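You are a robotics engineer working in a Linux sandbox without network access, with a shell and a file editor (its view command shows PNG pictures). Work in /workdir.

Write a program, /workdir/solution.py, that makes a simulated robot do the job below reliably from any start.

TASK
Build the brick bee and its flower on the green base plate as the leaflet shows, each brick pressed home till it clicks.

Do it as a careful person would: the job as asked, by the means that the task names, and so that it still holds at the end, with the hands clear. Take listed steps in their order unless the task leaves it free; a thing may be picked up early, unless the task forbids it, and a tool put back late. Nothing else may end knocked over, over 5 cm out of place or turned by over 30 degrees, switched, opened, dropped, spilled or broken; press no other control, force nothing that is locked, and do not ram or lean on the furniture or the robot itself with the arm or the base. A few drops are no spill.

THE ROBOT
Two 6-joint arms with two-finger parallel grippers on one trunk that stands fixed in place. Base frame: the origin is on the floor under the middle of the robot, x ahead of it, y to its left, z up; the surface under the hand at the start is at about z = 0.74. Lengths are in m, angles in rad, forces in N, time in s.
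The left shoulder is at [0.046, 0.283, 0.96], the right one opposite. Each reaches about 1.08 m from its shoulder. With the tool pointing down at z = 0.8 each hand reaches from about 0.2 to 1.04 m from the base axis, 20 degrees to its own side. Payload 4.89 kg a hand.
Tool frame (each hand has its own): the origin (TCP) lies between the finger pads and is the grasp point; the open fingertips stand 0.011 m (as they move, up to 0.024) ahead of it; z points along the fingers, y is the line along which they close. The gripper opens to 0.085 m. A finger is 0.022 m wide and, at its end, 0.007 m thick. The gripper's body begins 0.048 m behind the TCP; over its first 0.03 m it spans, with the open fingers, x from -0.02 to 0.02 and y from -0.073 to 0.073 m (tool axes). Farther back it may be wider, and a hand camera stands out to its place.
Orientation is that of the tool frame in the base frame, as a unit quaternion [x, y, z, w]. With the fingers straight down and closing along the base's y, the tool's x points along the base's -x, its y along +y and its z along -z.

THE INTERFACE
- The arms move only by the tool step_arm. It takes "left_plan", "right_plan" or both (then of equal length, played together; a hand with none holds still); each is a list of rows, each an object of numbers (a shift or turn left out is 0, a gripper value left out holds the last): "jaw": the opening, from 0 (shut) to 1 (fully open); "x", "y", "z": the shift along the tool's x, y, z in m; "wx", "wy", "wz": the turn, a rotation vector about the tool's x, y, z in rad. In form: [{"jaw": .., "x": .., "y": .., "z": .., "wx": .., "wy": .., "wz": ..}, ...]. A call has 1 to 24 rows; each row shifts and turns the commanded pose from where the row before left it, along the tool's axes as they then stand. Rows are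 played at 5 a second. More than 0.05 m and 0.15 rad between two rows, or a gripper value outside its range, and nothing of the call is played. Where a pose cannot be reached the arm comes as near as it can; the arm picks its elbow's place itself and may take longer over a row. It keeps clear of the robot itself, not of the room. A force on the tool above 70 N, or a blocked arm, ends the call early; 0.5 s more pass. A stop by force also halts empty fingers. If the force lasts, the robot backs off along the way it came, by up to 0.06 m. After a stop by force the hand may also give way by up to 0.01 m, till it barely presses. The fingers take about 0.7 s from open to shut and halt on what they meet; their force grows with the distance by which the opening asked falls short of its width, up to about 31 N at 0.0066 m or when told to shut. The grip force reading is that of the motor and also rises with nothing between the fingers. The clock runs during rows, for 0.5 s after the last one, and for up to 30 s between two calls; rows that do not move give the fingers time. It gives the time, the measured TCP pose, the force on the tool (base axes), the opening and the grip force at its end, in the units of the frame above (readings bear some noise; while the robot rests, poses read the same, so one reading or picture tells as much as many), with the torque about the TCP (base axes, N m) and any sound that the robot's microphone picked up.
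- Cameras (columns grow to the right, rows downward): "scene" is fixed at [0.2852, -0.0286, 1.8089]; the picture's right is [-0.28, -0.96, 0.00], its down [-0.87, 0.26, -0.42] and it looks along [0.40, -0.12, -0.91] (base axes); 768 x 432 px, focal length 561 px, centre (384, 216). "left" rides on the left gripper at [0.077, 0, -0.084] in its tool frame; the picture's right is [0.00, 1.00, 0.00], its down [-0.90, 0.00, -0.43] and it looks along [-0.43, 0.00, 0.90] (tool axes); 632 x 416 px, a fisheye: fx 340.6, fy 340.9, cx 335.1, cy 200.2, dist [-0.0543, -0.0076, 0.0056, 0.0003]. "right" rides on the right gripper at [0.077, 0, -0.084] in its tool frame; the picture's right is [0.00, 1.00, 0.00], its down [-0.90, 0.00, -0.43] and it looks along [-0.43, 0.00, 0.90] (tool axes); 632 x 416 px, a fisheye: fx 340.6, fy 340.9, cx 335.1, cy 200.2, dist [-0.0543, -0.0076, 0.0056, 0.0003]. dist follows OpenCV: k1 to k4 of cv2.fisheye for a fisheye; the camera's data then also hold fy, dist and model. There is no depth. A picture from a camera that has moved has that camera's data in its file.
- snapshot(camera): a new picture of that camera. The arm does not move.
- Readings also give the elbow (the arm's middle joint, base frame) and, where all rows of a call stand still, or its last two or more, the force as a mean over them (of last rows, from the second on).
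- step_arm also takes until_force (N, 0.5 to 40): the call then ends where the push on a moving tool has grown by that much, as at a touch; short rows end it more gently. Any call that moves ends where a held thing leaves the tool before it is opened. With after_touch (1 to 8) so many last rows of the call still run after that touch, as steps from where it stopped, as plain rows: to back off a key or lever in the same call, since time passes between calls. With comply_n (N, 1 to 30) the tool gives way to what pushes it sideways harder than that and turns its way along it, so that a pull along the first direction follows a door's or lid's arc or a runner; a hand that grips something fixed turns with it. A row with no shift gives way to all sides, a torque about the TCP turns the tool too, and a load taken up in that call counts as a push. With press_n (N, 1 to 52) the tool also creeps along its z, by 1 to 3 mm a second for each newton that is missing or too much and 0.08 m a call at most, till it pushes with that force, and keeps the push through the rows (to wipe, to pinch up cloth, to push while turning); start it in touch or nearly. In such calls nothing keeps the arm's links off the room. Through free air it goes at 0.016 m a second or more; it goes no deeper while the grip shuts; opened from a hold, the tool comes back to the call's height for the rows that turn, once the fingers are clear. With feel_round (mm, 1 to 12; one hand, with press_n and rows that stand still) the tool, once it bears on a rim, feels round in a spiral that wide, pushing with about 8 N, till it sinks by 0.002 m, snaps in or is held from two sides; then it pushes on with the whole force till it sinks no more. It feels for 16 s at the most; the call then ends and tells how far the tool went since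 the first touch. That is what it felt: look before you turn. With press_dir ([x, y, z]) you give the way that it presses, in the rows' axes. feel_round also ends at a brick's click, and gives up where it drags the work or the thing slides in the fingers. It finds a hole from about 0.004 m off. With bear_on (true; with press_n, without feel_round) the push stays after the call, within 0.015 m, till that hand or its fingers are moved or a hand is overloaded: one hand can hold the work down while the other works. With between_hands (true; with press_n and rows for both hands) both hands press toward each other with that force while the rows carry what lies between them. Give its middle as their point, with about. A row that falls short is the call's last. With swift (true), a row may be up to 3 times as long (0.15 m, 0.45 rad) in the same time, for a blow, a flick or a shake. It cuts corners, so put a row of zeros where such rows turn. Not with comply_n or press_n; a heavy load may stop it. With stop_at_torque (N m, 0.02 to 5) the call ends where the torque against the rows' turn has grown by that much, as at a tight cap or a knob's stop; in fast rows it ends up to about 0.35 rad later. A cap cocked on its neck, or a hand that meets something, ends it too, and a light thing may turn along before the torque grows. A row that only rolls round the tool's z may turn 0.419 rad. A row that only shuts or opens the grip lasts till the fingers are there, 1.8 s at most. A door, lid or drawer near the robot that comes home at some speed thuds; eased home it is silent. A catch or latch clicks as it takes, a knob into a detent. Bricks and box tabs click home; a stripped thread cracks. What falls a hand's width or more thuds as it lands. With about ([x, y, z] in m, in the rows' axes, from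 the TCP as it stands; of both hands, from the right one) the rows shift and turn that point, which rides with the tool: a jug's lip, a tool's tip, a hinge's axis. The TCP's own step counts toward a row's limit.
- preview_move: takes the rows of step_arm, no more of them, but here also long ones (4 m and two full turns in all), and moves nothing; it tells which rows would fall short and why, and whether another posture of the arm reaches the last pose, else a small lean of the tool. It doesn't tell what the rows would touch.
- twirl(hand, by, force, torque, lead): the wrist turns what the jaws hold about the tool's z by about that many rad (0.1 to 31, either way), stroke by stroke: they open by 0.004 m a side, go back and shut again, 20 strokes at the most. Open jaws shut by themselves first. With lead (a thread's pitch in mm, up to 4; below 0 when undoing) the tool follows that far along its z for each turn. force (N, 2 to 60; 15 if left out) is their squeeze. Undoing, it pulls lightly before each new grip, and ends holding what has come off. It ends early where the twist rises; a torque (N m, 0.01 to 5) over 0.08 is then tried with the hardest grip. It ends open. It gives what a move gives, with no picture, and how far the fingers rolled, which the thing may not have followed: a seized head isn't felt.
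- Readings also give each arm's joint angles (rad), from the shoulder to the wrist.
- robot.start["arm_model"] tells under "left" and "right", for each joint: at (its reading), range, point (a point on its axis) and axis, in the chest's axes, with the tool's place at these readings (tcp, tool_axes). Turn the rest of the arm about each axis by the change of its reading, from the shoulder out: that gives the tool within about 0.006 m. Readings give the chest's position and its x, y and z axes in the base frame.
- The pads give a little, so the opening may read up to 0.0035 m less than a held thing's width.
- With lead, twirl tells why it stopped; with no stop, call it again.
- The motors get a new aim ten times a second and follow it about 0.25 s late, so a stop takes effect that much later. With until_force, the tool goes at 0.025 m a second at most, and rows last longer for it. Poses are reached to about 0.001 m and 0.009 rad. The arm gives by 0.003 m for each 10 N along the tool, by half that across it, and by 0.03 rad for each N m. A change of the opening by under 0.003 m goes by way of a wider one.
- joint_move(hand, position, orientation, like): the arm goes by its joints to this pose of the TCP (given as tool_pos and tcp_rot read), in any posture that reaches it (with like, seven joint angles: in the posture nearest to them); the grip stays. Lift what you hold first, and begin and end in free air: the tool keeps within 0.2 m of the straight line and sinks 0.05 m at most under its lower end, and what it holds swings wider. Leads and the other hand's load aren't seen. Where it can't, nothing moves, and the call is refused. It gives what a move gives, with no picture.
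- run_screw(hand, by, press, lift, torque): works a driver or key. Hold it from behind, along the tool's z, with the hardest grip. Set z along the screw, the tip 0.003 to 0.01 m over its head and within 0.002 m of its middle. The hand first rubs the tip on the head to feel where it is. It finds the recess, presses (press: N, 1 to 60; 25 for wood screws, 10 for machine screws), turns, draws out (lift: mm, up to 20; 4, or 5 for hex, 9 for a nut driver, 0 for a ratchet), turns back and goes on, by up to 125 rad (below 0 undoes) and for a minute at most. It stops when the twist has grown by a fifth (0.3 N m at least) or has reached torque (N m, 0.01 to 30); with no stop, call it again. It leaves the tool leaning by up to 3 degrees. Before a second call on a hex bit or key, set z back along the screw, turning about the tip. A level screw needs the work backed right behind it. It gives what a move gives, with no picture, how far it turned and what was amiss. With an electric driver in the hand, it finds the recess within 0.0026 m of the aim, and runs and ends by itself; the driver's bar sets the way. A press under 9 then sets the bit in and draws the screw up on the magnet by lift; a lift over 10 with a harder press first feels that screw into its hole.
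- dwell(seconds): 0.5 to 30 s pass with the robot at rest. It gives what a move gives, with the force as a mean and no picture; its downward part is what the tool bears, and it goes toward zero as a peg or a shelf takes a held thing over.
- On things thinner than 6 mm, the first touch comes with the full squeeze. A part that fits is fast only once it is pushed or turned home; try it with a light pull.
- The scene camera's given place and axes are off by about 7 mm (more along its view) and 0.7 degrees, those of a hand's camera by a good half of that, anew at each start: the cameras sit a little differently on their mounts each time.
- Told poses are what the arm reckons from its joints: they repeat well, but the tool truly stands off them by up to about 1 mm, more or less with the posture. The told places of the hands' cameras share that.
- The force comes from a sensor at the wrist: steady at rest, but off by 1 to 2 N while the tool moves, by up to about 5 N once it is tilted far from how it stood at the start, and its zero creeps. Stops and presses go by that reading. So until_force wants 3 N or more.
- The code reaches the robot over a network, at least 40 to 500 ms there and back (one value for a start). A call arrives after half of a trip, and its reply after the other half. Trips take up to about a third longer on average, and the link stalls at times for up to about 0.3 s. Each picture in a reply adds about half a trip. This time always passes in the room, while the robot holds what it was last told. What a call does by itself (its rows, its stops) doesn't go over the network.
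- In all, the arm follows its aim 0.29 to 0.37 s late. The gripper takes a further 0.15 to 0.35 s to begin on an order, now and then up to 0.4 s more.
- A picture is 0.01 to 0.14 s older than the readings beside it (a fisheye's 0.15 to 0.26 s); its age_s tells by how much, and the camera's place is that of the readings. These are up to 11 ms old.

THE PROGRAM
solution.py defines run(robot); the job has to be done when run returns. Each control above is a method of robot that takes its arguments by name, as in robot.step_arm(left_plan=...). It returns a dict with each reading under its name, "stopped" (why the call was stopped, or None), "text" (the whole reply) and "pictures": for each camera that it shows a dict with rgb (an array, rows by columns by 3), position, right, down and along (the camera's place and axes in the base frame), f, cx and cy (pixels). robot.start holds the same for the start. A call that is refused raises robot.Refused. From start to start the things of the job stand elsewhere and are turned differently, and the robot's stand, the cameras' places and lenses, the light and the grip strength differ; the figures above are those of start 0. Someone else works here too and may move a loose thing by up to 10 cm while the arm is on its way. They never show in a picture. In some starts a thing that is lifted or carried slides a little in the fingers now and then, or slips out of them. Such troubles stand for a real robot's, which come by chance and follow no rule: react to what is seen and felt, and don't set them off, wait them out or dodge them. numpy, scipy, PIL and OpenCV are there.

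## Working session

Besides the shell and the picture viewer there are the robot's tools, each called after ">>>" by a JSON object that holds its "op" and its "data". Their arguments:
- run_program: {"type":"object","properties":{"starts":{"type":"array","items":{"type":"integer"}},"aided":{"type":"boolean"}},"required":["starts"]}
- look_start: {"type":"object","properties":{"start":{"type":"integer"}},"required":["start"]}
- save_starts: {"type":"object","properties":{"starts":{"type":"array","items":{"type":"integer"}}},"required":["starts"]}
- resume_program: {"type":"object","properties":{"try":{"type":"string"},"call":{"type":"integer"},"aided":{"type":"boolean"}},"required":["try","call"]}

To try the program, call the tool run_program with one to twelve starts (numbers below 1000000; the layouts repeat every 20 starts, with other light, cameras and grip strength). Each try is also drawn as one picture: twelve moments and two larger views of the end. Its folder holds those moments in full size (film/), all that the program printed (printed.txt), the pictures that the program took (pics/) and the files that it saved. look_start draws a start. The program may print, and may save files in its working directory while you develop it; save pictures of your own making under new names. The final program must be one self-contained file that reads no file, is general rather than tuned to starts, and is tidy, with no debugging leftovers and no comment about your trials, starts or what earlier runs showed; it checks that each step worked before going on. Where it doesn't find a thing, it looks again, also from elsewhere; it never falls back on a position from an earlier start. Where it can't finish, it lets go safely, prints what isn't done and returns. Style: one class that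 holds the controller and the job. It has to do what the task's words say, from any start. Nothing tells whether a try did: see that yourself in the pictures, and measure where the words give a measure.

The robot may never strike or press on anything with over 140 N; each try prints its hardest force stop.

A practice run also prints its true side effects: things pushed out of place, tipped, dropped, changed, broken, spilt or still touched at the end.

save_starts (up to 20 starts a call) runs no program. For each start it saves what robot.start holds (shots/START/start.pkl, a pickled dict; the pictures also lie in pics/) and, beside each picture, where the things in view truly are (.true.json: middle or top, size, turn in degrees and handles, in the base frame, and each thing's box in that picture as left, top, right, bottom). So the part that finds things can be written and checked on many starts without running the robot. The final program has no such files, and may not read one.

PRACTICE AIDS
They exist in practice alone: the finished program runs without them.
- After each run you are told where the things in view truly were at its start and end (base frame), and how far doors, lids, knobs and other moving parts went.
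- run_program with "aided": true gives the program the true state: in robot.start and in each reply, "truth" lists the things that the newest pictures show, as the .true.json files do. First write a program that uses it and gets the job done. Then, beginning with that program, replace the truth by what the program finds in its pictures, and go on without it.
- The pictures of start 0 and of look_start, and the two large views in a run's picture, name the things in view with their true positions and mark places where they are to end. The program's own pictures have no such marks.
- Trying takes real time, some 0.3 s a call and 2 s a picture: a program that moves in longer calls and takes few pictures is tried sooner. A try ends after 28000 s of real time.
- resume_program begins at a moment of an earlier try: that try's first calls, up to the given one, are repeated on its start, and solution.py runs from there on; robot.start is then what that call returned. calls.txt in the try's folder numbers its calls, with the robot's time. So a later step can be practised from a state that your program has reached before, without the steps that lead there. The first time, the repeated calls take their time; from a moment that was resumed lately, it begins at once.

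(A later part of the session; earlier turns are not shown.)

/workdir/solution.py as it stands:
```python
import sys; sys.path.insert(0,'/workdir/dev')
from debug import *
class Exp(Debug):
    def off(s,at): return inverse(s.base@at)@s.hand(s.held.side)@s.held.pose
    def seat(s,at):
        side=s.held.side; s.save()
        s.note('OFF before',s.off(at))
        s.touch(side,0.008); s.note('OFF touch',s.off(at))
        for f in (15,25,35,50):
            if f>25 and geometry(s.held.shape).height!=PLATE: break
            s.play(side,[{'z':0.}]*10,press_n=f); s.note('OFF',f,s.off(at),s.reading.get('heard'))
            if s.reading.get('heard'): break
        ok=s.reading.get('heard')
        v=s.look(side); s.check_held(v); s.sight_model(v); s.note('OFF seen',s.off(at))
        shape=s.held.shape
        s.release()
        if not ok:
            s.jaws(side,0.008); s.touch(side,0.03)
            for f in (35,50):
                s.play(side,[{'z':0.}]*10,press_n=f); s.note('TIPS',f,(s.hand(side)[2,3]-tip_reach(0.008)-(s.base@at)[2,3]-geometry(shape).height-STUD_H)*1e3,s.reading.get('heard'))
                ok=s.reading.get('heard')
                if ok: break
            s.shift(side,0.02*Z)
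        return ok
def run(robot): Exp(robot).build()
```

```bash
cd /workdir; ls; ls dev runs; wc -l dev/*.py solution.py; cat dev/vision.py
```

```text
dev
pics
runs
shots
solution.py
start0
tmp
dev:
__pycache__
bee.py
debug.py
devlib.py
dv.py
job.py
mk.sh
ortho.py
sheet.py
t1.py
t2.py
t3.py
t4.py
vision.py

runs:
002_start3
003_start9
004_start9
005_start9
006_start9
007_start9
008_start9
009_start0
009_start1
009_start11
009_start13
009_start14
009_start15
009_start18
009_start3
009_start7
009_start9
010_start2
   926 dev/bee.py
    46 dev/debug.py
    47 dev/devlib.py
    32 dev/dv.py
   457 dev/job.py
    34 dev/ortho.py
    11 dev/sheet.py
    26 dev/t1.py
    22 dev/t2.py
    24 dev/t3.py
    10 dev/t4.py
   467 dev/vision.py
    25 solution.py
  2127 total
from functools import lru_cache
from itertools import product
from types import SimpleNamespace as Record

import cv2
import numpy as np
from scipy.optimize import least_squares
from scipy.spatial.transform import Rotation

PITCH, BRICK, PLATE = 0.016, 0.0192, 0.0064
PLAY, LIP = 0.00015, 0.0034
STUD_R, BORE_R, STUD_H = 0.0047, 0.0029, 0.0045

# name: studs along x, studs along y, height, form. A slope falls toward its +x.
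SHAPES = {
    "base plate": (10, 6, PLATE, "box"),
    "2x4 brick": (4, 2, BRICK, "box"),
    "2x2 brick": (2, 2, BRICK, "box"),
    "sloped brick": (2, 2, BRICK, "slope"),
    "round brick": (2, 2, BRICK, "round"),
    "1x1 round brick": (1, 1, BRICK, "round"),
    "2x8 plate": (8, 2, PLATE, "box"),
    "2x6 plate": (6, 2, PLATE, "box"),
    "2x2 plate": (2, 2, PLATE, "box"),
}
BRIGHT = ("green", "light green", "yellow", "brown", "pink")
TABLE = 0.74
X, Y, Z = np.eye(3)


def pose(shift=(0, 0, 0), turn=(0, 0, 0)):
    """A 4 x 4 pose from a shift and a rotation vector."""
    out = np.eye(4)
    out[:3, :3] = cv2.Rodrigues(np.array(turn, float))[0]
    out[:3, 3] = shift
    return out


def inverse(frame):
    out = np.eye(4)
    out[:3, :3] = frame[:3, :3].T
    out[:3, 3] = -frame[:3, 3] @ frame[:3, :3]
    return out


def apply(frame, points):
    return points @ frame[:3, :3].T + frame[:3, 3]


def turn_of(frame):
    return Rotation.from_matrix(frame[:3, :3]).as_rotvec()


def yaw_of(frame):
    return np.arctan2(frame[1, 0] - frame[0, 1], frame[0, 0] + frame[1, 1])


def tilt_of(frame):
    return np.arccos(np.clip(frame[2, 2], -1, 1))


def line(a, b):
    """Edge samples, each a point and its direction, along a straight edge."""
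    a, b = np.array(a), np.array(b)
    length = np.linalg.norm(b - a)
    count = max(1, round(length / 0.002))
    points = a + np.outer((np.arange(count) + 0.5) / count, b - a)
    return np.hstack([points, np.tile((b - a) / length, (count, 1))])


def ring(x, y, z, radius):
    angle = np.linspace(0, 2 * np.pi, 4 * round(radius * 800), endpoint=False)
    c, s = np.cos(angle), np.sin(angle)
    return np.stack([x + radius * c, y + radius * s, z + 0 * c, -s, c, 0 * c], 1)


def box_planes(low, high):
    return np.column_stack([np.vstack([np.eye(3), -np.eye(3)]), np.r_[high, np.negative(low)]])


@lru_cache(None)
def geometry(shape):
    """Edges and solids of a shape. Its origin is the middle of its underside."""
    nx, ny, h, form = SHAPES[shape]
    a, b = nx * PITCH / 2 - PLAY, ny * PITCH / 2 - PLAY
    studs = [((i - (nx - 1) / 2) * PITCH, (j - (ny - 1) / 2) * PITCH)
             for i in range(1 if form == "slope" else nx) for j in range(ny)]
    posts = [(x, y, STUD_R, h - 0.001, h + STUD_H) for x, y in studs]
    planes = box_planes((-a, -b, 0), (a, b, h))
    if form == "round":
        body, planes = [ring(0, 0, 0, a), ring(0, 0, h, a)], None
        posts.append((0, 0, a, 0, h))
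    else:
        side = [(-a, h), (-a, 0), (a, 0), (a, h)]
        if form == "slope":
            side[3:] = [(a, LIP), (0, h)]
            planes = np.vstack([planes, np.array([h - LIP, 0, a, a * h]) / np.hypot(h - LIP, a)])
        body = [line((x, -b, z), (x, b, z)) for x, z in side]
        body += [line((x0, y, z0), (x1, y, z1))
                 for (x0, z0), (x1, z1) in zip(side, side[1:] + side[:1]) for y in (-b, b)]
    rims = [ring(x, y, z, r) for x, y in studs
            for z, r in ((h + STUD_H, STUD_R), (h + STUD_H, BORE_R), (h, STUD_R))]
    return Record(half=np.array([a, b]), height=h, form=form, body=np.vstack(body),
                  rims=np.vstack(rims), planes=planes, posts=np.array(posts))


def behind_planes(planes, points, eye):
    """Which points a convex solid hides from the eye."""
    room = planes[:, 3] - points @ planes[:, :3].T
    rate = (eye - points) @ planes[:, :3].T + 1e-12
    cut = room / rate
    return np.where(rate < 0, cut, 0).max(1).clip(0) < np.where(rate > 0, cut, 1).min(1)


def behind_shape(shape, points, eye, grow):
    """Which points a shape, grown by a margin, hides from the eye; all in its own frame."""
    solid = geometry(shape)
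    x, y, radius, low, high = solid.posts.T
    ray = eye - points + 1e-12
    px, py = points[:, :1] - x, points[:, 1:2] - y
    t0 = (low - grow - points[:, 2:]) / ray[:, 2:]
    t1 = (high + grow - points[:, 2:]) / ray[:, 2:]
    first, last = np.minimum(t0, t1).clip(0), np.maximum(t0, t1)
    t = -(px * ray[:, :1] + py * ray[:, 1:2]) / (ray[:, :1] ** 2 + ray[:, 1:2] ** 2)
    t = np.minimum(np.maximum(t, first), last)
    near = (px + t * ray[:, :1]) ** 2 + (py + t * ray[:, 1:2]) ** 2 < (radius + grow) ** 2
    hidden = (near & (last > first)).any(1)
    if solid.planes is not None:
        hidden |= behind_planes(solid.planes + [0, 0, 0, grow], points, eye)
    return hidden


def tip_reach(opening):
    """How far the fingertips stand ahead of the TCP; they swing forward as they close."""
    return np.sqrt(0.0575 ** 2 - (opening / 2 - 0.0055) ** 2) - 0.033


def finger_boxes(opening):
    """One finger with its linkage and its half of the palm, as boxes in the hand's frame."""
    y, z = opening / 2, -tip_reach(opening)
    return [((-0.012, y - 0.0007, z - 0.001), (0.012, y + 0.009, z + 0.04)),
            ((-0.009, y, z + 0.008), (0.009, y + 0.016, z + 0.04)),
            ((-0.016, y - 0.002, z + 0.034), (0.016, y + 0.022, z + 0.08)),
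            ((-0.021, y, z + 0.04), (0.021, y + 0.05, z + 0.1)),
            ((-0.021, 0, 0.044), (0.021, 0.075, 0.08))]


def project(view, points):
    local = (points - view.pose[:3, 3]) @ view.pose[:3, :3]
    if view.dist is None:
        return local[..., :2] / local[..., 2:] * view.focal + view.centre
    radius = np.hypot(local[..., 0], local[..., 1]) + 1e-12
    angle = np.arctan2(radius, local[..., 2])
    bent = angle * np.polyval([*view.dist[::-1], 1], np.minimum(angle * angle, 2))
    return local[..., :2] * (bent / radius)[..., None] * view.focal + view.centre


def sample(image, pixels):
    return cv2.remap(image, pixels.astype(np.float32), None, cv2.INTER_LINEAR)


def make_view(picture, hand=None, opening=None):
    """A picture with its camera, its colour gradients and a map of edge directions."""
    told = np.eye(4)
    u, _, vt = np.linalg.svd(np.array([picture[k] for k in ("right", "down", "along")]).T)
    told[:3, :3], told[:3, 3] = u @ vt, picture["position"]
    rgb = np.asarray(picture["rgb"], np.float32)
    soft = cv2.GaussianBlur(np.sqrt(rgb + 12), (0, 0), 0.7)
    gx, gy = cv2.Scharr(soft, -1, 1, 0), cv2.Scharr(soft, -1, 0, 1)
    xx, yy, xy = (gx * gx).sum(2), (gy * gy).sum(2), (gx * gy).sum(2)
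    grain = max(float(np.median(xx + yy)), 1.0)
    grade = np.dstack([xx - yy, 2 * xy]) / (xx + yy + 3 * grain)[..., None]
    return Record(rgb=rgb, gx=gx / grain ** 0.5, gy=gy / grain ** 0.5, grade=grade, told=told,
                  focal=np.array([picture["f"], picture.get("fy", picture["f"])]),
                  centre=np.array([picture["cx"], picture["cy"]]), dist=picture.get("dist"),
                  hand=hand, opening=opening)


def mount_view(view, mount):
    """Correct a view's camera pose, and mark the pixels that lens and gripper leave clear."""
    view.pose = view.told @ mount
    view.clear = np.zeros(view.rgb.shape[:2], np.float32)
    view.clear[3:-3, 3:-3] = 1
    if view.hand is None:
        return view
    pixels = np.indices(view.clear.shape)[::-1].transpose(1, 2, 0)
    view.clear *= (((pixels - view.centre) / view.focal) ** 2).sum(2) < 0.9
    lattice = np.indices((4, 4, 4)).reshape(3, -1).T / 3
    for low, high in finger_boxes(view.opening):
        for side in (-1, 1):
            points = apply(view.hand, (low + lattice * np.subtract(high, low)) * [1, side, 1])
            hull = cv2.convexHull(project(view, points).round().astype(np.int32))
            cv2.fillConvexPoly(view.clear, hull, 0)
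    return view


def own_edges(shape, eye):
    """The edges of a lone shape that face the eye, in its own frame."""
    solid = geometry(shape)
    edges = [solid.body, solid.rims]
    if solid.form == "round":
        radius = solid.half[0]
        spread = np.arccos(radius / max(np.hypot(*eye[:2]), radius))
        for angle in np.arctan2(eye[1], eye[0]) + np.array([-spread, spread]):
            x, y = radius * np.cos(angle), radius * np.sin(angle)
            edges.append(line((x, y, 0), (x, y, solid.height)))
    edges = np.vstack(edges)
    return edges[~behind_shape(shape, edges[:, :3], eye, -0.00005)]


def moved(frame, edges):
    return np.hstack([apply(frame, edges[:, :3]), edges[:, 3:] @ frame[:3, :3].T])


def visible_edges(view, pieces, frame, others=()):
    """The edges of a group of (shape, pose) pieces that a view shows, in the group's frame."""
    eye = view.pose[:3, 3]
    groups = [moved(at, own_edges(shape, apply(inverse(frame @ at), eye))) for shape, at in pieces]
    owner = np.repeat(np.arange(len(groups)), [len(group) for group in groups])
    edges = np.vstack(groups)
    points = apply(frame, edges[:, :3])
    seen = sample(view.clear, project(view, points)[None])[0] > 0.9
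    solids = [(shape, frame @ at, -0.00005) for shape, at in pieces]
    solids += [(shape, at, 0.0012) for shape, at in others]
    for index, (shape, at, grow) in enumerate(solids):
        test, back = seen & (owner != index), inverse(at)
        if test.any() and shape != "base plate":
            seen[test] = ~behind_shape(shape, apply(back, points[test]), apply(back, eye), grow)
    return edges[seen]


def edge_pixels(view, edges):
    """Where edges of the base frame lie in the picture, and their normals there."""
    pixels = project(view, edges[:, :3])
    along = project(view, edges[:, :3] + 1e-4 * edges[:, 3:]) - pixels
    return pixels, along[:, ::-1] * [1, -1] / (np.linalg.norm(along, axis=1)[:, None] + 1e-12)


def doubled(normals):
    return np.stack([normals[:, 0] ** 2 - normals[:, 1] ** 2, 2 * normals.prod(1)], 1)


def support(view, edges):
    """For each edge sample, from -1 to 1: how well the picture bears it out."""
    if not len(edges):
        return np.zeros(0)
    pixels, normals = edge_pixels(view, edges)
    return (sample(view.grade, pixels[None])[0] * doubled(normals)).sum(1)


def edge_offsets(view, pixels, normals, reach):
    """The way in pixels to the likeliest edge along each normal, and its weight."""
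    steps = np.arange(-2 * reach - 0.5, 2 * reach + 0.6, 0.5)
    grid = pixels[:, None] + steps[:, None] * normals[:, None]
    nx, ny = normals.T.astype(np.float32)[:, :, None, None]
    aside = (normals[:, ::-1] * [1, -1])[:, None]
    gx, gy = [(sample(g, grid + aside) + sample(g, grid - aside)) / 2 for g in (view.gx, view.gy)]
    across, along = gx * nx + gy * ny, gx * ny - gy * nx
    power = np.sqrt((across * across - along * along).sum(2).clip(0))
    before, here, after = power[:, :-2], power[:, 1:-1], power[:, 2:]
    merit = (here > before) * (here >= after) * here ** 2 / (here ** 2 + 4)
    best = (merit * np.exp(-0.5 * (steps[1:-1] / reach) ** 2)).argmax(1)
    a, b, c, weight = [v[np.arange(len(best)), best] for v in (before, here, after, merit)]
    return steps[best + 1] + (0.25 * (c - a) / (2 * b - a - c + 1e-6)).clip(-0.25, 0.25), weight


FREE = (0.02, 0.02, 0.02, 0.5, 0.5, 0.5)


def refine(views, pieces, frame, slack=FREE, others=(), reaches=(3, 2, 2, 1.5, 1, 1, 1), prior=None):
    """Fit a group's pose to the edges in the views.

    slack is how far it may stray from the prior, in shifts and turns along the prior's axes.
    """
    prior = frame if prior is None else prior
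    spring = np.diag(1 / np.square(slack))
    for stage, reach in enumerate(reaches):
        if stage % 3 == 0:
            edges = [visible_edges(view, pieces, frame, others) for view in views]
        off = inverse(prior) @ frame
        matrix, vector = spring.copy(), -spring @ np.r_[off[:3, 3], turn_of(off)]
        for view, local in zip(views, edges):
            if len(local) < 8:
                continue
            placed = moved(frame, local)
            pixels, normals = edge_pixels(view, placed)
            offset, weight = edge_offsets(view, pixels, normals, reach)
            weight = weight / (1 + (offset / (0.6 * reach)) ** 2) ** 2
            nudged = project(view, placed[:, None, :3] + 1e-5 * frame[:3, :3].T)
            rate = ((nudged - pixels[:, None]) * normals[:, None]).sum(2) / 1e-5
            rate = np.hstack([rate, np.cross(local[:, :3], rate)])
            matrix += rate.T * weight @ rate
            vector += rate.T * weight @ offset
        step = np.linalg.solve(matrix, vector)
        frame = frame @ pose(step[:3], step[3:])
    votes = np.concatenate([support(view, moved(frame, local)) for view, local in zip(views, edges)])
    return Record(pose=frame, merit=(votes - 0.15).sum(), quality=votes.sum() / (len(votes) + 10),
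                  spread=np.sqrt(np.diag(np.linalg.inv(matrix))))


def slide(view, pieces, frame, span, others=(), edges=None):
    """Shift a pose level by up to span to where the view bears its edges out best."""
    if edges is None:
        edges = visible_edges(view, pieces, frame, others)
    if len(edges) < 8:
        return 0.0, frame
    pixels, normals = edge_pixels(view, moved(frame, edges))
    middle = apply(frame, edges[:, :3].mean(0))
    scale = (project(view, middle + 1e-3 * np.array([X, Y])) - project(view, middle)).T / 1e-3
    wide = int(span * np.linalg.norm(scale, 2)) + 1
    corner = np.floor(pixels.min(0))
    cells = np.round(pixels - corner).astype(int)
    pattern = np.zeros((*(cells.max(0)[::-1] + 1), 2), np.float32)
    np.add.at(pattern, (cells[:, 1], cells[:, 0]), doubled(normals))
    window = cv2.warpAffine(view.grade, np.column_stack([np.eye(2), wide - corner]),
                            (pattern.shape[1] + 2 * wide, pattern.shape[0] + 2 * wide))
    votes = cv2.GaussianBlur(cv2.matchTemplate(window, pattern, cv2.TM_CCORR), (0, 0), 0.7)
    _, best, _, at = cv2.minMaxLoc(votes)
    return best, pose((*np.linalg.solve(scale, np.array(at) - wide), 0)) @ frame


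def chroma(rgb):
    return np.log((rgb[..., ::2] + 6) / (rgb[..., 1:2] + 6))


def hues(rgb):
    """For each named colour, which pixels have it."""
    red, blue = np.moveaxis(chroma(rgb), -1, 0)
    return {"green": (red < -0.5) & (blue < -0.2) & (blue > 1.2 * red),
            "light green": (red < -0.08) & (blue < -0.45) & (blue < 1.5 * red),
            "yellow": (red > 0.03) & (blue < -0.55) & (blue < -2 * red),
            "brown": (red > 0.07) & (red + 0.6 * blue > 0) & (blue < 0.08),
            "pink": (red > 0.15) & (blue > 0.1),
            "wood": (red > -0.06) & (red + 0.6 * blue < 0) & (blue < -0.17) & (blue > -0.55),
            "grey": (red > -0.4) & (red < 0.07) & (blue > -0.15) & (blue < 0.35)}


def disc(size):
    return cv2.getStructuringElement(cv2.MORPH_ELLIPSE, (int(size / CELL) | 1,) * 2)


CELL = 0.002
GRID = np.mgrid[0.25:1.1:CELL, -0.75:0.75:CELL].transpose(1, 2, 0)


def colour_shares(views, height):
    """For each colour and each cell of a level plane, the share of the views that show it."""
    points = np.dstack([GRID, np.full(GRID.shape[:2], height)])
    votes, looks = {}, 0
    for view in views:
        pixels, ray = project(view, points), view.pose[:3, 3] - points
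        steep = np.hypot(ray[..., 0], ray[..., 1]) < 1.2 * ray[..., 2]
        seen = steep & (sample(view.clear, pixels) > 0.9)
        rgb = sample(cv2.GaussianBlur(view.rgb, (0, 0), 1), pixels)
        masks = hues(rgb)
        light, pale = rgb[..., :2].mean(2), rgb.min(2).astype(np.uint8)
        dark = light < 0.6 * cv2.morphologyEx(light, cv2.MORPH_CLOSE, disc(0.06))
        masks["black"] = dark & ~np.any([masks[colour] for colour in BRIGHT], axis=0)
        masks["white"] = masks.pop("grey") & (pale > 1.35 * cv2.medianBlur(pale, 49))
        looks = looks + seen
        for colour, mask in masks.items():
            votes[colour] = votes.get(colour, 0) + (mask & seen)
    return {colour: cv2.GaussianBlur(count / np.maximum(looks, 2), (0, 0), 1)
            for colour, count in votes.items()}


def patches(mask, width):
    """The connected parts of a mask that are at least so wide."""
    mask = cv2.morphologyEx(mask.astype(np.uint8), cv2.MORPH_OPEN, disc(width))
    count, labels = cv2.connectedComponents(mask, connectivity=4)
    return [labels == label for label in range(1, count)]


def filled_hull(mask):
    hull = cv2.convexHull(cv2.findNonZero(mask.astype(np.uint8)))
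    return cv2.fillConvexPoly(np.zeros(mask.shape, np.uint8), hull, 1) > 0


def find_spots(shares, area, agree=0.5):
    """The patches of brick colour within an area on which enough views agree."""
    spots = []
    for colour in (*BRIGHT, "black", "white"):
        for patch in patches(area & (shares[colour] > agree), 0.009):
            centre, size, angle = cv2.minAreaRect(GRID[patch].astype(np.float32))
            spots.append(Record(colour=colour, xy=np.array(centre), size=np.sort(size)[::-1] + CELL,
                                yaw=np.radians(angle + 90 * (size[0] < size[1])), patch=patch,
                                share=shares[colour][patch].mean(), shape=None, pose=None))
    return spots


def misfit(spot, shape):
    """How badly a spot's size suits a shape."""
    return np.abs(np.log(spot.size / (2 * geometry(shape).half))).max()


def map_table(shares):
    """The mat, the other large things on the table, and the area where bricks may lie."""
    wood = np.any(patches(shares["wood"] > 0.45, 0.012), axis=0)
    table = filled_hull(np.any(patches(wood, 0.07), axis=0))
    large = patches(table & ~wood, 0.06)
    mat = max(large, key=lambda patch: (shares["green"][patch] > 0.7).sum())
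    clutter = np.zeros_like(mat)
    for patch in large:
        if patch is not mat:
            clutter |= filled_hull(cv2.dilate(patch.astype(np.uint8), disc(0.03)) & table & ~wood)
    return Record(mat=mat, clutter=clutter, area=table & ~clutter)


def symmetries(shape):
    """The turns about z after which a shape looks the same."""
    nx, ny, _, form = SHAPES[shape]
    count = 1 if form == "slope" else 12 if nx == 1 else 4 if nx == ny else 2
    return [pose(turn=2 * np.pi * k / count * Z) for k in range(count)]


def rest_poses(shape, spot, level):
    """The ways in which a shape may stand at a spot: on the mat, beside it or aslant on its edge."""
    nx, ny, _, _ = SHAPES[shape]
    if nx > ny:
        yaws, leans = spot.yaw + np.radians(np.arange(-15, 16, 3)), (0.12, 0.23)
    else:
        yaws = np.radians(np.arange(0, 360 / len(symmetries(shape)), 9 if nx > 1 else 30))
        leans = (0.25, 0.42)
    rests = [(level, 0 * X), (TABLE, 0 * X)]
    rests += [((level + TABLE) / 2, lean * axis) for lean in leans for axis in (X, -X, Y, -Y)]
    middle = SHAPES[shape][2] / 2 * Z
    return [pose((*spot.xy, z) + middle, lean) @ pose(-middle, yaw * Z)
            for z, lean in rests for yaw in yaws]


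def triangulate(views, pieces, frame):
    """Move a pose along the first view's line of sight to where the second view has it."""
    ray = frame[:3, 3] - views[0].pose[:3, 3]
    edges = visible_edges(views[1], pieces, frame)
    frames = [pose(ray / ray[2] * rise) @ frame for rise in np.arange(-0.007, 0.007, 0.0005)]
    return max(frames, key=lambda at: support(views[1], moved(at, edges)).sum())


def colour_of(views, shape, frame):
    """The colour that the views show within a shape's outline."""
    inside = []
    for view in views:
        outline = project(view, apply(frame, geometry(shape).body[:, :3])).astype(np.int32)
        mask = cv2.fillConvexPoly(np.zeros_like(view.clear), cv2.convexHull(outline), 1)
        inside.append(cv2.blur(view.rgb, (3, 3))[cv2.erode(mask, np.ones((5, 5))) * view.clear > 0])
    masks = hues(np.vstack(inside + [np.zeros((1, 3))]))
    colour = max(BRIGHT, key=lambda name: masks[name].mean())
    if masks[colour].mean() > 0.2:
        return colour
    return "white" if shape == "2x6 plate" else "black"


def recognise(views, spot, level):
    """The shape that two views of a spot bear out best, with its pose."""
    fits = []
    least = min(misfit(spot, shape) for shape in SHAPES)
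    for shape in SHAPES:
        if shape == "base plate" or misfit(spot, shape) > least + 0.6:
            continue
        pieces, starts = [(shape, np.eye(4))], rest_poses(shape, spot, level)
        for pair in (views, views[::-1]):
            tries = [slide(pair[0], pieces, frame, 0.012) for frame in starts]
            starts = [frame for _, frame in sorted(tries, key=lambda t: -t[0])[:12]]
            for frame in starts[:2]:
                fits.append(refine(views, pieces, triangulate(pair, pieces, frame)))
                fits[-1].shape = shape
    return sorted(fits, key=lambda fit: -fit.merit)
```

```bash
cd /workdir; cat dev/job.py
```

```text
# The leaflet, in its order: colour, shape, place in studs from the base plate's middle,
# height of the underside above the base plate's top, and turn in degrees.
# The fingers close across each piece's own y.
BELLY, BACK = BRICK + PLATE, 3 * BRICK + PLATE
LEAFLET = [
    ("black", "2x4 brick", -3, 0, 0, 90),
    ("black", "2x4 brick", 1, 0, 0, 90),
    ("light green", "round brick", 4, -2, 0, 0),
    ("pink", "round brick", 4, -2, BRICK, 0),
    ("black", "2x8 plate", -1, 0, BRICK, 0),
    ("yellow", "2x2 brick", -4, 0, BELLY, 0),
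    ("black", "2x2 brick", -2, 0, BELLY, 0),
    ("yellow", "2x2 brick", 0, 0, BELLY, 0),
    ("brown", "2x2 brick", 2, 0, BELLY, 0),
    ("yellow", "sloped brick", -4, 0, BELLY + BRICK, 180),
    ("black", "2x2 brick", -2, 0, BELLY + BRICK, 0),
    ("yellow", "2x2 brick", 0, 0, BELLY + BRICK, 0),
    ("brown", "2x2 brick", 2, 0, BELLY + BRICK, 0),
    ("white", "2x6 plate", -2, 0, BACK, 90),
    ("white", "2x6 plate", 0, 0, BACK, 90),
    ("black", "2x2 plate", -2, 0, BACK + PLATE, 0),
    ("yellow", "2x2 plate", 0, 0, BACK + PLATE, 0),
    ("brown", "sloped brick", 2, 0, BACK, 0),
    ("black", "1x1 round brick", 1.5, 0.5, BACK + BRICK, 90),
    ("black", "1x1 round brick", 1.5, -0.5, BACK + BRICK, 90),
]
SIDES = {"left": 1, "right": -1}
WIDE = 0.085
# A hand's frame is its tool frame turned so that z points up and x away from the camera.
FLIP = np.array([-1, 1, -1])


def wrap(angle):
    return (angle + np.pi) % (2 * np.pi) - np.pi


def cells(points):
    index = np.round((points[..., :2] - GRID[0, 0]) / CELL).astype(np.int32)
    return index.clip(0, np.subtract(GRID.shape[:2], 1)).astype(np.int32)


def footprint(shape, frame):
    hull = cv2.convexHull(cells(apply(frame, geometry(shape).body[:, :3]))[:, ::-1].copy())
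    return cv2.fillConvexPoly(np.zeros(GRID.shape[:2], np.uint8), hull, 1) > 0


@lru_cache(None)
def underside(opening):
    """Points under the fingers, the gripper, its camera and the wrist, in the hand's frame."""
    boxes = finger_boxes(opening) + [((-0.04, 0, 0.076), (0.04, 0.06, 0)),
                                     ((-0.115, 0, 0.07), (0, 0.025, 0)),
                                     ((-0.055, 0, 0.14), (0.055, 0.055, 0))]
    points = np.array([(x, y, low[2]) for low, high in boxes
                       for x in np.linspace(low[0], high[0], 9)
                       for y in np.linspace(low[1], high[1], 6)])
    return np.vstack([points, points * [1, -1, 1]])


class Stuck(Exception):
    pass


class BeeBuilder:
    def __init__(self, robot):
        self.robot = robot
        self.reading = robot.start
        self.arms = {side: self.measure_arm(side) for side in SIDES}
        self.mounts = {camera: np.eye(4) for camera in (*SIDES, "scene")}
        self.level = TABLE
        self.base = self.table = None
        self.spots = []
        self.built = [("base plate", np.eye(4))]
        self.held = None

    def note(self, *words):
        pass

    # Arms

    def measure_arm(self, side):
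        """The shoulder's place and the link lengths."""
        model = self.robot.start["arm_model"][side]
        point, axis = np.array(model["point"]), np.array(model["axis"])
        links = [np.linalg.norm(np.cross(point[b] - point[a], axis[1])) for a, b in ((1, 3), (3, 4))]
        return Record(shoulder=point[0] + self.robot.start["chest position"], length=sum(links),
                      aside=(point[5] - point[0]) @ axis[1],
                      wrist=abs((point[6] - point[5]) @ axis[5]),
                      tool=abs((model["tcp"] - point[5]) @ axis[6]))

    def posture(self, side, frame):
        """The arm's heading with its hand at a pose, and the reach it has to spare."""
        arm = self.arms[side]
        wrist = apply(frame, arm.tool * Z) - arm.shoulder
        heading = np.arctan2(wrist[1], wrist[0]) - np.arcsin(arm.aside / np.hypot(*wrist[:2]))
        across = np.array([-np.sin(heading), np.cos(heading), 0])
        link = np.cross(across, frame[:3, 2])
        end = wrist - arm.aside * across - arm.wrist * link / np.linalg.norm(link)
        return heading, arm.length - np.linalg.norm(end)

    def roll(self, side, frame):
        """The angle of the last joint with the hand at a pose."""
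        return wrap(yaw_of(frame) - self.posture(side, frame)[0])

    def reaches(self, side, frame, spare=0.006):
        return self.posture(side, frame)[1] > spare and abs(self.roll(side, frame)) < 2.85

    def within_reach(self, side, frame):
        """The pose, drawn toward the shoulder as far as it has to be."""
        for _ in range(3):
            heading, spare = self.posture(side, frame)
            back = min(0, spare - 0.005)
            frame = pose((back * np.cos(heading), back * np.sin(heading), 0)) @ frame
        return frame

    def hand(self, side):
        frame = pose(self.reading[side + "_tool_pos"])
        frame[:3, :3] = Rotation.from_quat(self.reading[side + "_tcp_rot"]).as_matrix() * FLIP
        return frame

    def opening(self, side):
        return self.reading[side + "_opening"]

    def play(self, side, rows, **options):
        """Play rows; tells whether they ran to their end."""
        for first in range(0, len(rows), 24):
            self.reading = self.robot.step_arm(**{side + "_plan": rows[first:first + 24]}, **options)
            if self.reading["stopped"] or "out of reach" in self.reading["text"]:
                return False
        return True

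    def path(self, side, start, goal, stride=0.045):
        """Poses on a straight line, turning the way round that the last joint allows."""
        yaws = [self.posture(side, at)[0] + self.roll(side, at) for at in (start, goal)]
        a, b = [np.r_[at[:3, 3], turn_of(at @ pose(turn=-yaw * Z)), yaw]
                for at, yaw in zip((start, goal), yaws)]
        way = b - a
        turn = np.linalg.norm(way[3:6] + way[6] * Z) + 0.3 * np.linalg.norm(way[3:6])
        count = int(max(np.linalg.norm(way[:3]) / stride, turn / 0.14)) + 1
        return [pose(p[:3], p[3:6]) @ pose(turn=p[6] * Z) for p in np.linspace(a, b, count + 1)[1:]]

    def move(self, side, *goals, stride=0.045, opening=None, rest=2, **options):
        """Go along straight lines through the goals, and come to rest."""
        here, rows = self.hand(side), []
        for goal in goals:
            for frame in self.path(side, here, self.within_reach(side, goal), stride):
                frame = self.within_reach(side, frame)
                step, here = inverse(here) @ frame, frame
                values = np.r_[step[:3, 3] * FLIP, turn_of(step) * FLIP].round(4).tolist()
                rows.append(dict(zip(("x", "y", "z", "wx", "wy", "wz"), values)))
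        if opening is not None:
            rows[0]["jaw"] = opening / WIDE
        return self.play(side, rows + [{"z": 0.0}] * rest, **options)

    def shift(self, side, by, **options):
        return self.move(side, pose(by) @ self.hand(side), **options)

    def trim(self, side, goal, point=np.zeros(3)):
        """Bring a point of the hand as near to its goal as the arm's millimetre steps allow."""
        for _ in range(3):
            here = self.hand(side)
            miss = apply(goal, point) - apply(here, point)
            turn = turn_of(goal @ inverse(here))
            turn[np.abs(turn) < 0.007] = 0
            if np.abs(miss).max() < 0.00058 and not turn.any():
                return
            aim = pose(turn=turn) @ here
            aim[:3, 3] = here[:3, 3]
            aim[:3, 3] += (apply(goal, point) - apply(aim, point)).round(3)
            self.move(side, aim)

    def jaws(self, side, opening):
        self.play(side, [{"jaw": float(np.clip(opening / WIDE, 0, 1))}])

    def touch(self, side, depth, force=3):
        """Go down until something is touched; tells whether it was."""
        self.shift(side, -depth * Z, stride=0.002, rest=0, until_force=force)
        return bool(self.reading["stopped"])

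    def heights(self, margin, without=None):
        """A map of how high things stand on the table, each widened by a margin."""
        depth = np.cumsum(self.table.clutter, axis=0) * CELL
        tops = TABLE + self.table.clutter * np.minimum(0.03 + 1.9 * depth, 0.28)
        things = [(spot.patch, self.level + BRICK + STUD_H) for spot in self.spots if spot is not without]
        things += [(footprint(shape, self.base @ at), (self.base @ at)[2, 3] + SHAPES[shape][2] + STUD_H)
                   for shape, at in self.built]
        for patch, top in things:
            tops[patch] = tops[patch].clip(top)
        return cv2.dilate(tops, disc(2 * margin))

    def clearances(self, tops, frame, opening):
        """How high the points under a hand and what it holds are above the things on the table."""
        points = underside(round(opening, 3))
        if self.held:
            points = np.vstack([points, apply(self.held.pose, geometry(self.held.shape).body[:, :3])])
        points = apply(frame, points)
        return points[:, 2] - tops[tuple(cells(points).T)]

    def travel(self, side, goal, opening=None):
        """Go to a pose, over whatever stands in the way."""
        start, tops = self.hand(side), self.heights(0.012)
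        width = max(self.opening(side), opening or 0)
        goal = self.within_reach(side, goal)
        for floor in np.arange(min(start[2, 3], goal[2, 3]), TABLE + 0.2, 0.01).tolist() + [TABLE + 0.2]:
            ends = [self.within_reach(side, pose(max(0, floor - at[2, 3]) * Z) @ at) for at in (start, goal)]
            if all(self.clearances(tops, at, width).min() > 0.007 for at in self.path(side, *ends, 0.01)):
                break
        over = [end for end, at in zip(ends, (start, goal)) if end[2, 3] > at[2, 3] + 1e-4]
        return self.move(side, *over, goal, opening=opening)

    def use(self, side):
        """Clear the table of the other hand."""
        other = "left" if side == "right" else "right"
        self.park(other)

    def park(self, side):
        goal = pose((0.42, 0.6 * SIDES[side], TABLE + 0.28))
        if np.linalg.norm(self.hand(side)[:3, 3] - goal[:3, 3]) > 0.03:
            here = self.hand(side)
            self.move(side, pose(max(0, TABLE + 0.19 - here[2, 3]) * Z) @ here, goal, rest=0)

    # Looking

    def look(self, camera):
        picture = self.robot.snapshot(camera=camera)["pictures"][camera]
        gripper = (self.hand(camera), self.opening(camera)) if camera in SIDES else ()
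        view = mount_view(make_view(picture, *gripper), self.mounts[camera])
        view.camera = camera
        return view

    def look_at(self, side, point, yaw, distance, lean=(0, 0, 0)):
        """Take a picture of a point from about that far, with the hand clear of everything."""
        frame = pose(point, yaw * Z) @ pose(turn=lean)
        tops = self.heights(0.015)
        for away in np.arange(distance, distance + 0.1, 0.01):
            goal = self.within_reach(side, frame @ pose((0.077 - 0.43 * away, 0, 0.9 * away - 0.084)))
            if self.clearances(tops, goal, WIDE).min() > 0.01:
                break
        self.travel(side, goal, WIDE)
        return self.look(side)

    def survey(self):
        """Pictures of the whole table, from both hands and the fixed camera."""
        views = []
        for side, sign in SIDES.items():
            self.use(side)
            for x, y in ((0.46, 0.42), (0.46, 0.14), (0.64, 0.14), (0.82, 0.14), (0.82, 0.42), (0.64, 0.42)):
                self.move(side, pose((x, sign * y, TABLE + 0.28)), opening=WIDE)
                views.append(self.look(side))
            self.park(side)
        return views + [self.look("scene")]

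    def read_survey(self, views):
        """Note the loose things in a survey; gives the spot that is most like the base plate."""
        shares = colour_shares([mount_view(v, self.mounts[v.camera]) for v in views], TABLE + 0.015)
        self.table = map_table(shares)
        spots = find_spots(shares, self.table.area)
        self.spots = [spot for spot in spots if spot.colour != "green"]
        return min((s for s in spots if s.colour == "green"), key=lambda s: misfit(s, "base plate"))

    def calibrate(self, side):
        """Find how a hand's camera sits on its mount, from views of the base plate and a touch."""
        self.use(side)
        middle = self.base[:3, 3]
        heading = self.posture(side, self.base)[0]
        views, fits = [], []
        for yaw, lean in ((0, (0, 0, 0)), (-1.2, (0, 0, 0)), (-0.3, (0.35, 0.1, 0)),
                          (0.3, (-0.35, 0.1, 0)), (1.2, (0, 0, 0))):
            view = self.look_at(side, middle, heading / 2 + yaw, 0.19, lean)
            tries = [slide(view, self.built, self.base @ pose(rise * Z, turn * Z), 0.014)
                     for rise in (-0.006, 0, 0.006, 0.012)
                     for turn in (np.arange(-0.08, 0.09, 0.02) if not views else [0])]
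            fit = refine([view], self.built, max(tries, key=lambda t: t[0])[1])
            self.note("cal", fit.quality)
            if fit.quality > 0.3:
                views.append(view)
                fits.append(inverse(view.pose) @ fit.pose)
                self.base = pose(fit.pose[:3, 3], yaw_of(fit.pose) * Z)
        stud = apply(self.base, np.array([PITCH / 2, PITCH / 2, PLATE + STUD_H]))
        over = pose(stud + (tip_reach(0) + 0.016) * Z, heading * Z)
        if self.level == TABLE and self.reaches(side, over):
            self.travel(side, over, 0.004)
            if self.touch(side, 0.03):
                self.level = self.hand(side)[2, 3] - tip_reach(0) - PLATE - STUD_H

        def misses(x):
            mount, base = pose(x[:3], x[3:6]), self.base @ pose(x[6:9], x[9] * Z)
            errors = [inverse(base) @ view.told @ mount @ fit for view, fit in zip(views, fits)]
            felt = (base[2, 3] - self.level) * (self.level != TABLE)
            return np.r_[np.ravel([np.r_[e[:3, 3], 0.1 * turn_of(e)] for e in errors]), felt] * 1e3

        best = least_squares(misses, np.zeros(10), loss="soft_l1", f_scale=0.4)
        self.mounts[side] = pose(best.x[:3], best.x[3:6])
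        self.base = self.base @ pose(best.x[6:9], best.x[9] * Z)
        self.note("mount", side, best.x[:6] * 1e3, "residual", best.fun.std(), best.fun[-1], "level", self.level, self.base)

    def examine(self, spot):
        """Look at a spot from two sides, and note what lies there and how."""
        point = np.array([*spot.xy, self.level + 0.01])
        sides = [side for side in SIDES if self.reaches(side, pose(point + 0.07 * Z), 0.02)]
        side = min(sides or SIDES, key=lambda s: np.linalg.norm(self.hand(s)[:3, 3] - point)
                   if sides else -self.posture(s, pose(point))[1])
        self.use(side)
        yaws = sorted((-0.55, 0.55), key=lambda yaw: abs(yaw - yaw_of(self.hand(side))))
        views = [self.look_at(side, point, yaw, 0.16) for yaw in yaws]
        fits = recognise(views, spot, self.level)
        fit = fits[0]
        colour = colour_of(views, fit.shape, fit.pose)
        self.note("examine", spot.colour, spot.size * 1e3, "->", colour, fit.shape, fit.quality, fit.merit, fit.pose,
                  [(f.shape, round(f.merit)) for f in fits if f.shape != fit.shape][:1])
        if fit.quality < 0.25:
            self.spots = [other for other in self.spots if other is not spot]
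            return
        spot.colour, spot.shape = colour, fit.shape
        self.locate(spot, fit.pose)

    def locate(self, spot, frame):
        """Note a known piece's pose, and forget the other spots that were parts of it."""
        spot.pose, spot.xy, spot.patch = frame, frame[:2, 3], footprint(spot.shape, frame)
        near = cv2.dilate(spot.patch.astype(np.uint8), disc(0.012))
        self.spots = [other for other in self.spots
                      if other is not spot and not near[tuple(cells(other.xy))]] + [spot]

    def find(self, colour, shape):
        """A loose piece of that colour and shape, with its pose."""
        while True:
            for spot in self.spots:
                if (spot.colour, spot.shape) == (colour, shape):
                    return spot
            unknown = [s for s in self.spots if not s.shape and s.colour == colour and misfit(s, shape) < 1]
            if not unknown:
                raise Stuck(f"no {colour} {shape} is to be found")
            self.examine(min(unknown, key=lambda s: misfit(s, shape) - s.share))

    # Picking

    @staticmethod
    def grips(shape):
        """The width at which a shape is held, and the hand's poses in the shape's frame."""
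        solid = geometry(shape)
        if solid.height == PLATE:
            width, tips = PITCH + 2 * STUD_R, PLATE + 0.0009
        else:
            width, tips = 2 * solid.half[1], 0.008
        place = (-0.003 * (solid.form == "slope"), 0, tips + tip_reach(width))
        return width, [pose(place, yaw * Z) for yaw in (0, np.pi)]

    def choose_grasp(self, spot, target):
        """The hand and grip that best take a piece and, if any can, also set it at its target."""
        width, grips = self.grips(spot.shape)
        gap = 2 * geometry(spot.shape).half[1] + 0.009
        maps = [self.heights(margin, spot) for margin in (0.002, 0.008)]
        options = []
        for side, turn, grip in product(SIDES, symmetries(spot.shape), grips):
            take, put = spot.pose @ turn @ grip, target @ grip
            if not self.reaches(side, take):
                continue
            direct = self.reaches(side, pose(0.02 * Z) @ put, 0.008)
            hits = [(self.clearances(tops, take, gap) < 0).sum() for tops in maps]
            cost = 3 * min(hits[0], 1) + 0.2 * hits[0] + 0.03 * hits[1] + 3 * abs(take[2, 1])
            cost += 0.2 * yaw_of(take) ** 2 + np.linalg.norm(self.hand(side)[:3, 3] - take[:3, 3])
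            cost += 0.3 * yaw_of(put) ** 2 if direct else 6
            options.append(Record(cost=cost, side=side, turn=turn, grip=grip, direct=direct,
                                  width=width, gap=gap, hits=hits))
        if not options:
            raise Stuck(f"the {spot.colour} {spot.shape} lies out of reach")
        return min(options, key=lambda option: option.cost)

    def pick(self, spot, grasp):
        """Take a piece up; tells whether it is in the hand."""
        side, pieces = grasp.side, [(spot.shape, np.eye(4))]
        self.use(side)
        frame = spot.pose @ grasp.turn
        self.travel(side, frame @ grasp.grip @ pose(0.026 * Z), grasp.gap)
        view = self.look(side)
        fit = refine([view], pieces, slide(view, pieces, frame, 0.005)[1], (0.002, 0.002, 0.0003, 0.01, 0.01, 0.05))
        self.note("pick", side, grasp.direct, grasp.hits, "q", fit.quality, "moved", inverse(frame) @ fit.pose)
        if fit.quality < 0.2:
            return False
        take = fit.pose @ grasp.grip
        self.move(side, take @ pose(0.002 * Z), stride=0.008)
        self.trim(side, take)
        self.jaws(side, 0)
        self.spots = [other for other in self.spots if other is not spot]
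        self.held = Record(side=side, spot=spot, shape=spot.shape, width=self.opening(side),
                           pose=inverse(self.hand(side)) @ fit.pose)
        self.note("gripped", self.opening(side), grasp.width, self.held.pose)
        self.held.pose[1, 3] = 0
        self.shift(side, 0.035 * Z, stride=0.02)
        return self.check_held(self.look(side))

    def check_held(self, view):
        """Measure how the piece sits in the fingers; tells whether it is still there."""
        held, pieces = self.held, [(self.held.shape, np.eye(4))]
        frame = view.hand @ held.pose
        fit = refine([view], pieces, frame, (0.001, 0.001, 0.0003, 0.004, 0.004, 0.03))
        free = refine([view], pieces, frame)
        self.note("held q", fit.quality, inverse(frame) @ fit.pose, "free", free.quality, inverse(frame) @ free.pose)
        held.pose = inverse(view.hand) @ fit.pose
        return abs(self.opening(held.side) - held.width) < 0.004

    # Building

    def sight_model(self, view, span=0.006):
        others = [(self.held.shape, view.hand @ self.held.pose)] if self.held else []
        start = slide(view, self.built, self.base, span, others)[1]
        fit = refine([view], self.built, start, (0.005, 0.005, 0.001, 0.0005, 0.0005, 0.1), others,
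                     prior=pose(start[:3, 3], yaw_of(start) * Z))
        self.note("model q", fit.quality, inverse(self.base) @ fit.pose)
        if fit.quality > 0.2:
            self.base = fit.pose
        return fit.quality > 0.2

    def place(self, at):
        """Set the held piece on its studs and press it home."""
        side, held = self.held.side, self.held

        def goal(height):
            return self.base @ at @ pose((STUD_H + height) * Z) @ inverse(held.pose)

        self.travel(side, goal(0.025))
        for height in (0.003, 0.002):
            view = self.look(side)
            self.check_held(view)
            self.sight_model(view)
            if height > 0.0025:
                self.move(side, goal(height), stride=0.01)
            else:
                self.trim(side, goal(height), held.pose[:3, 3])
        return self.seat(at)

    def release(self):
        side = self.held.side
        self.jaws(side, self.opening(side) + 0.007)
        self.held = None
        self.shift(side, 0.025 * Z, stride=0.015)

    def prepare(self):
        views = self.survey()
        plate = self.read_survey(views)
        self.base = pose((*plate.xy, TABLE), (plate.yaw % np.pi - np.pi) * Z)
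        for side in sorted(SIDES, key=lambda side: -self.posture(side, self.base)[1]):
            self.calibrate(side)
        self.read_survey(views)

    def build(self):
        self.prepare()
        for colour, shape, u, v, height, turn in LEAFLET:
            at = pose((u * PITCH, v * PITCH, PLATE + height), np.radians(turn) * Z)
            spot = self.find(colour, shape)
            grasp = self.choose_grasp(spot, self.base @ at)
            if not (self.pick(spot, grasp) and self.place(at)):
                return
            self.built.append((shape, at))


def run(robot):
    BeeBuilder(robot).build()
```

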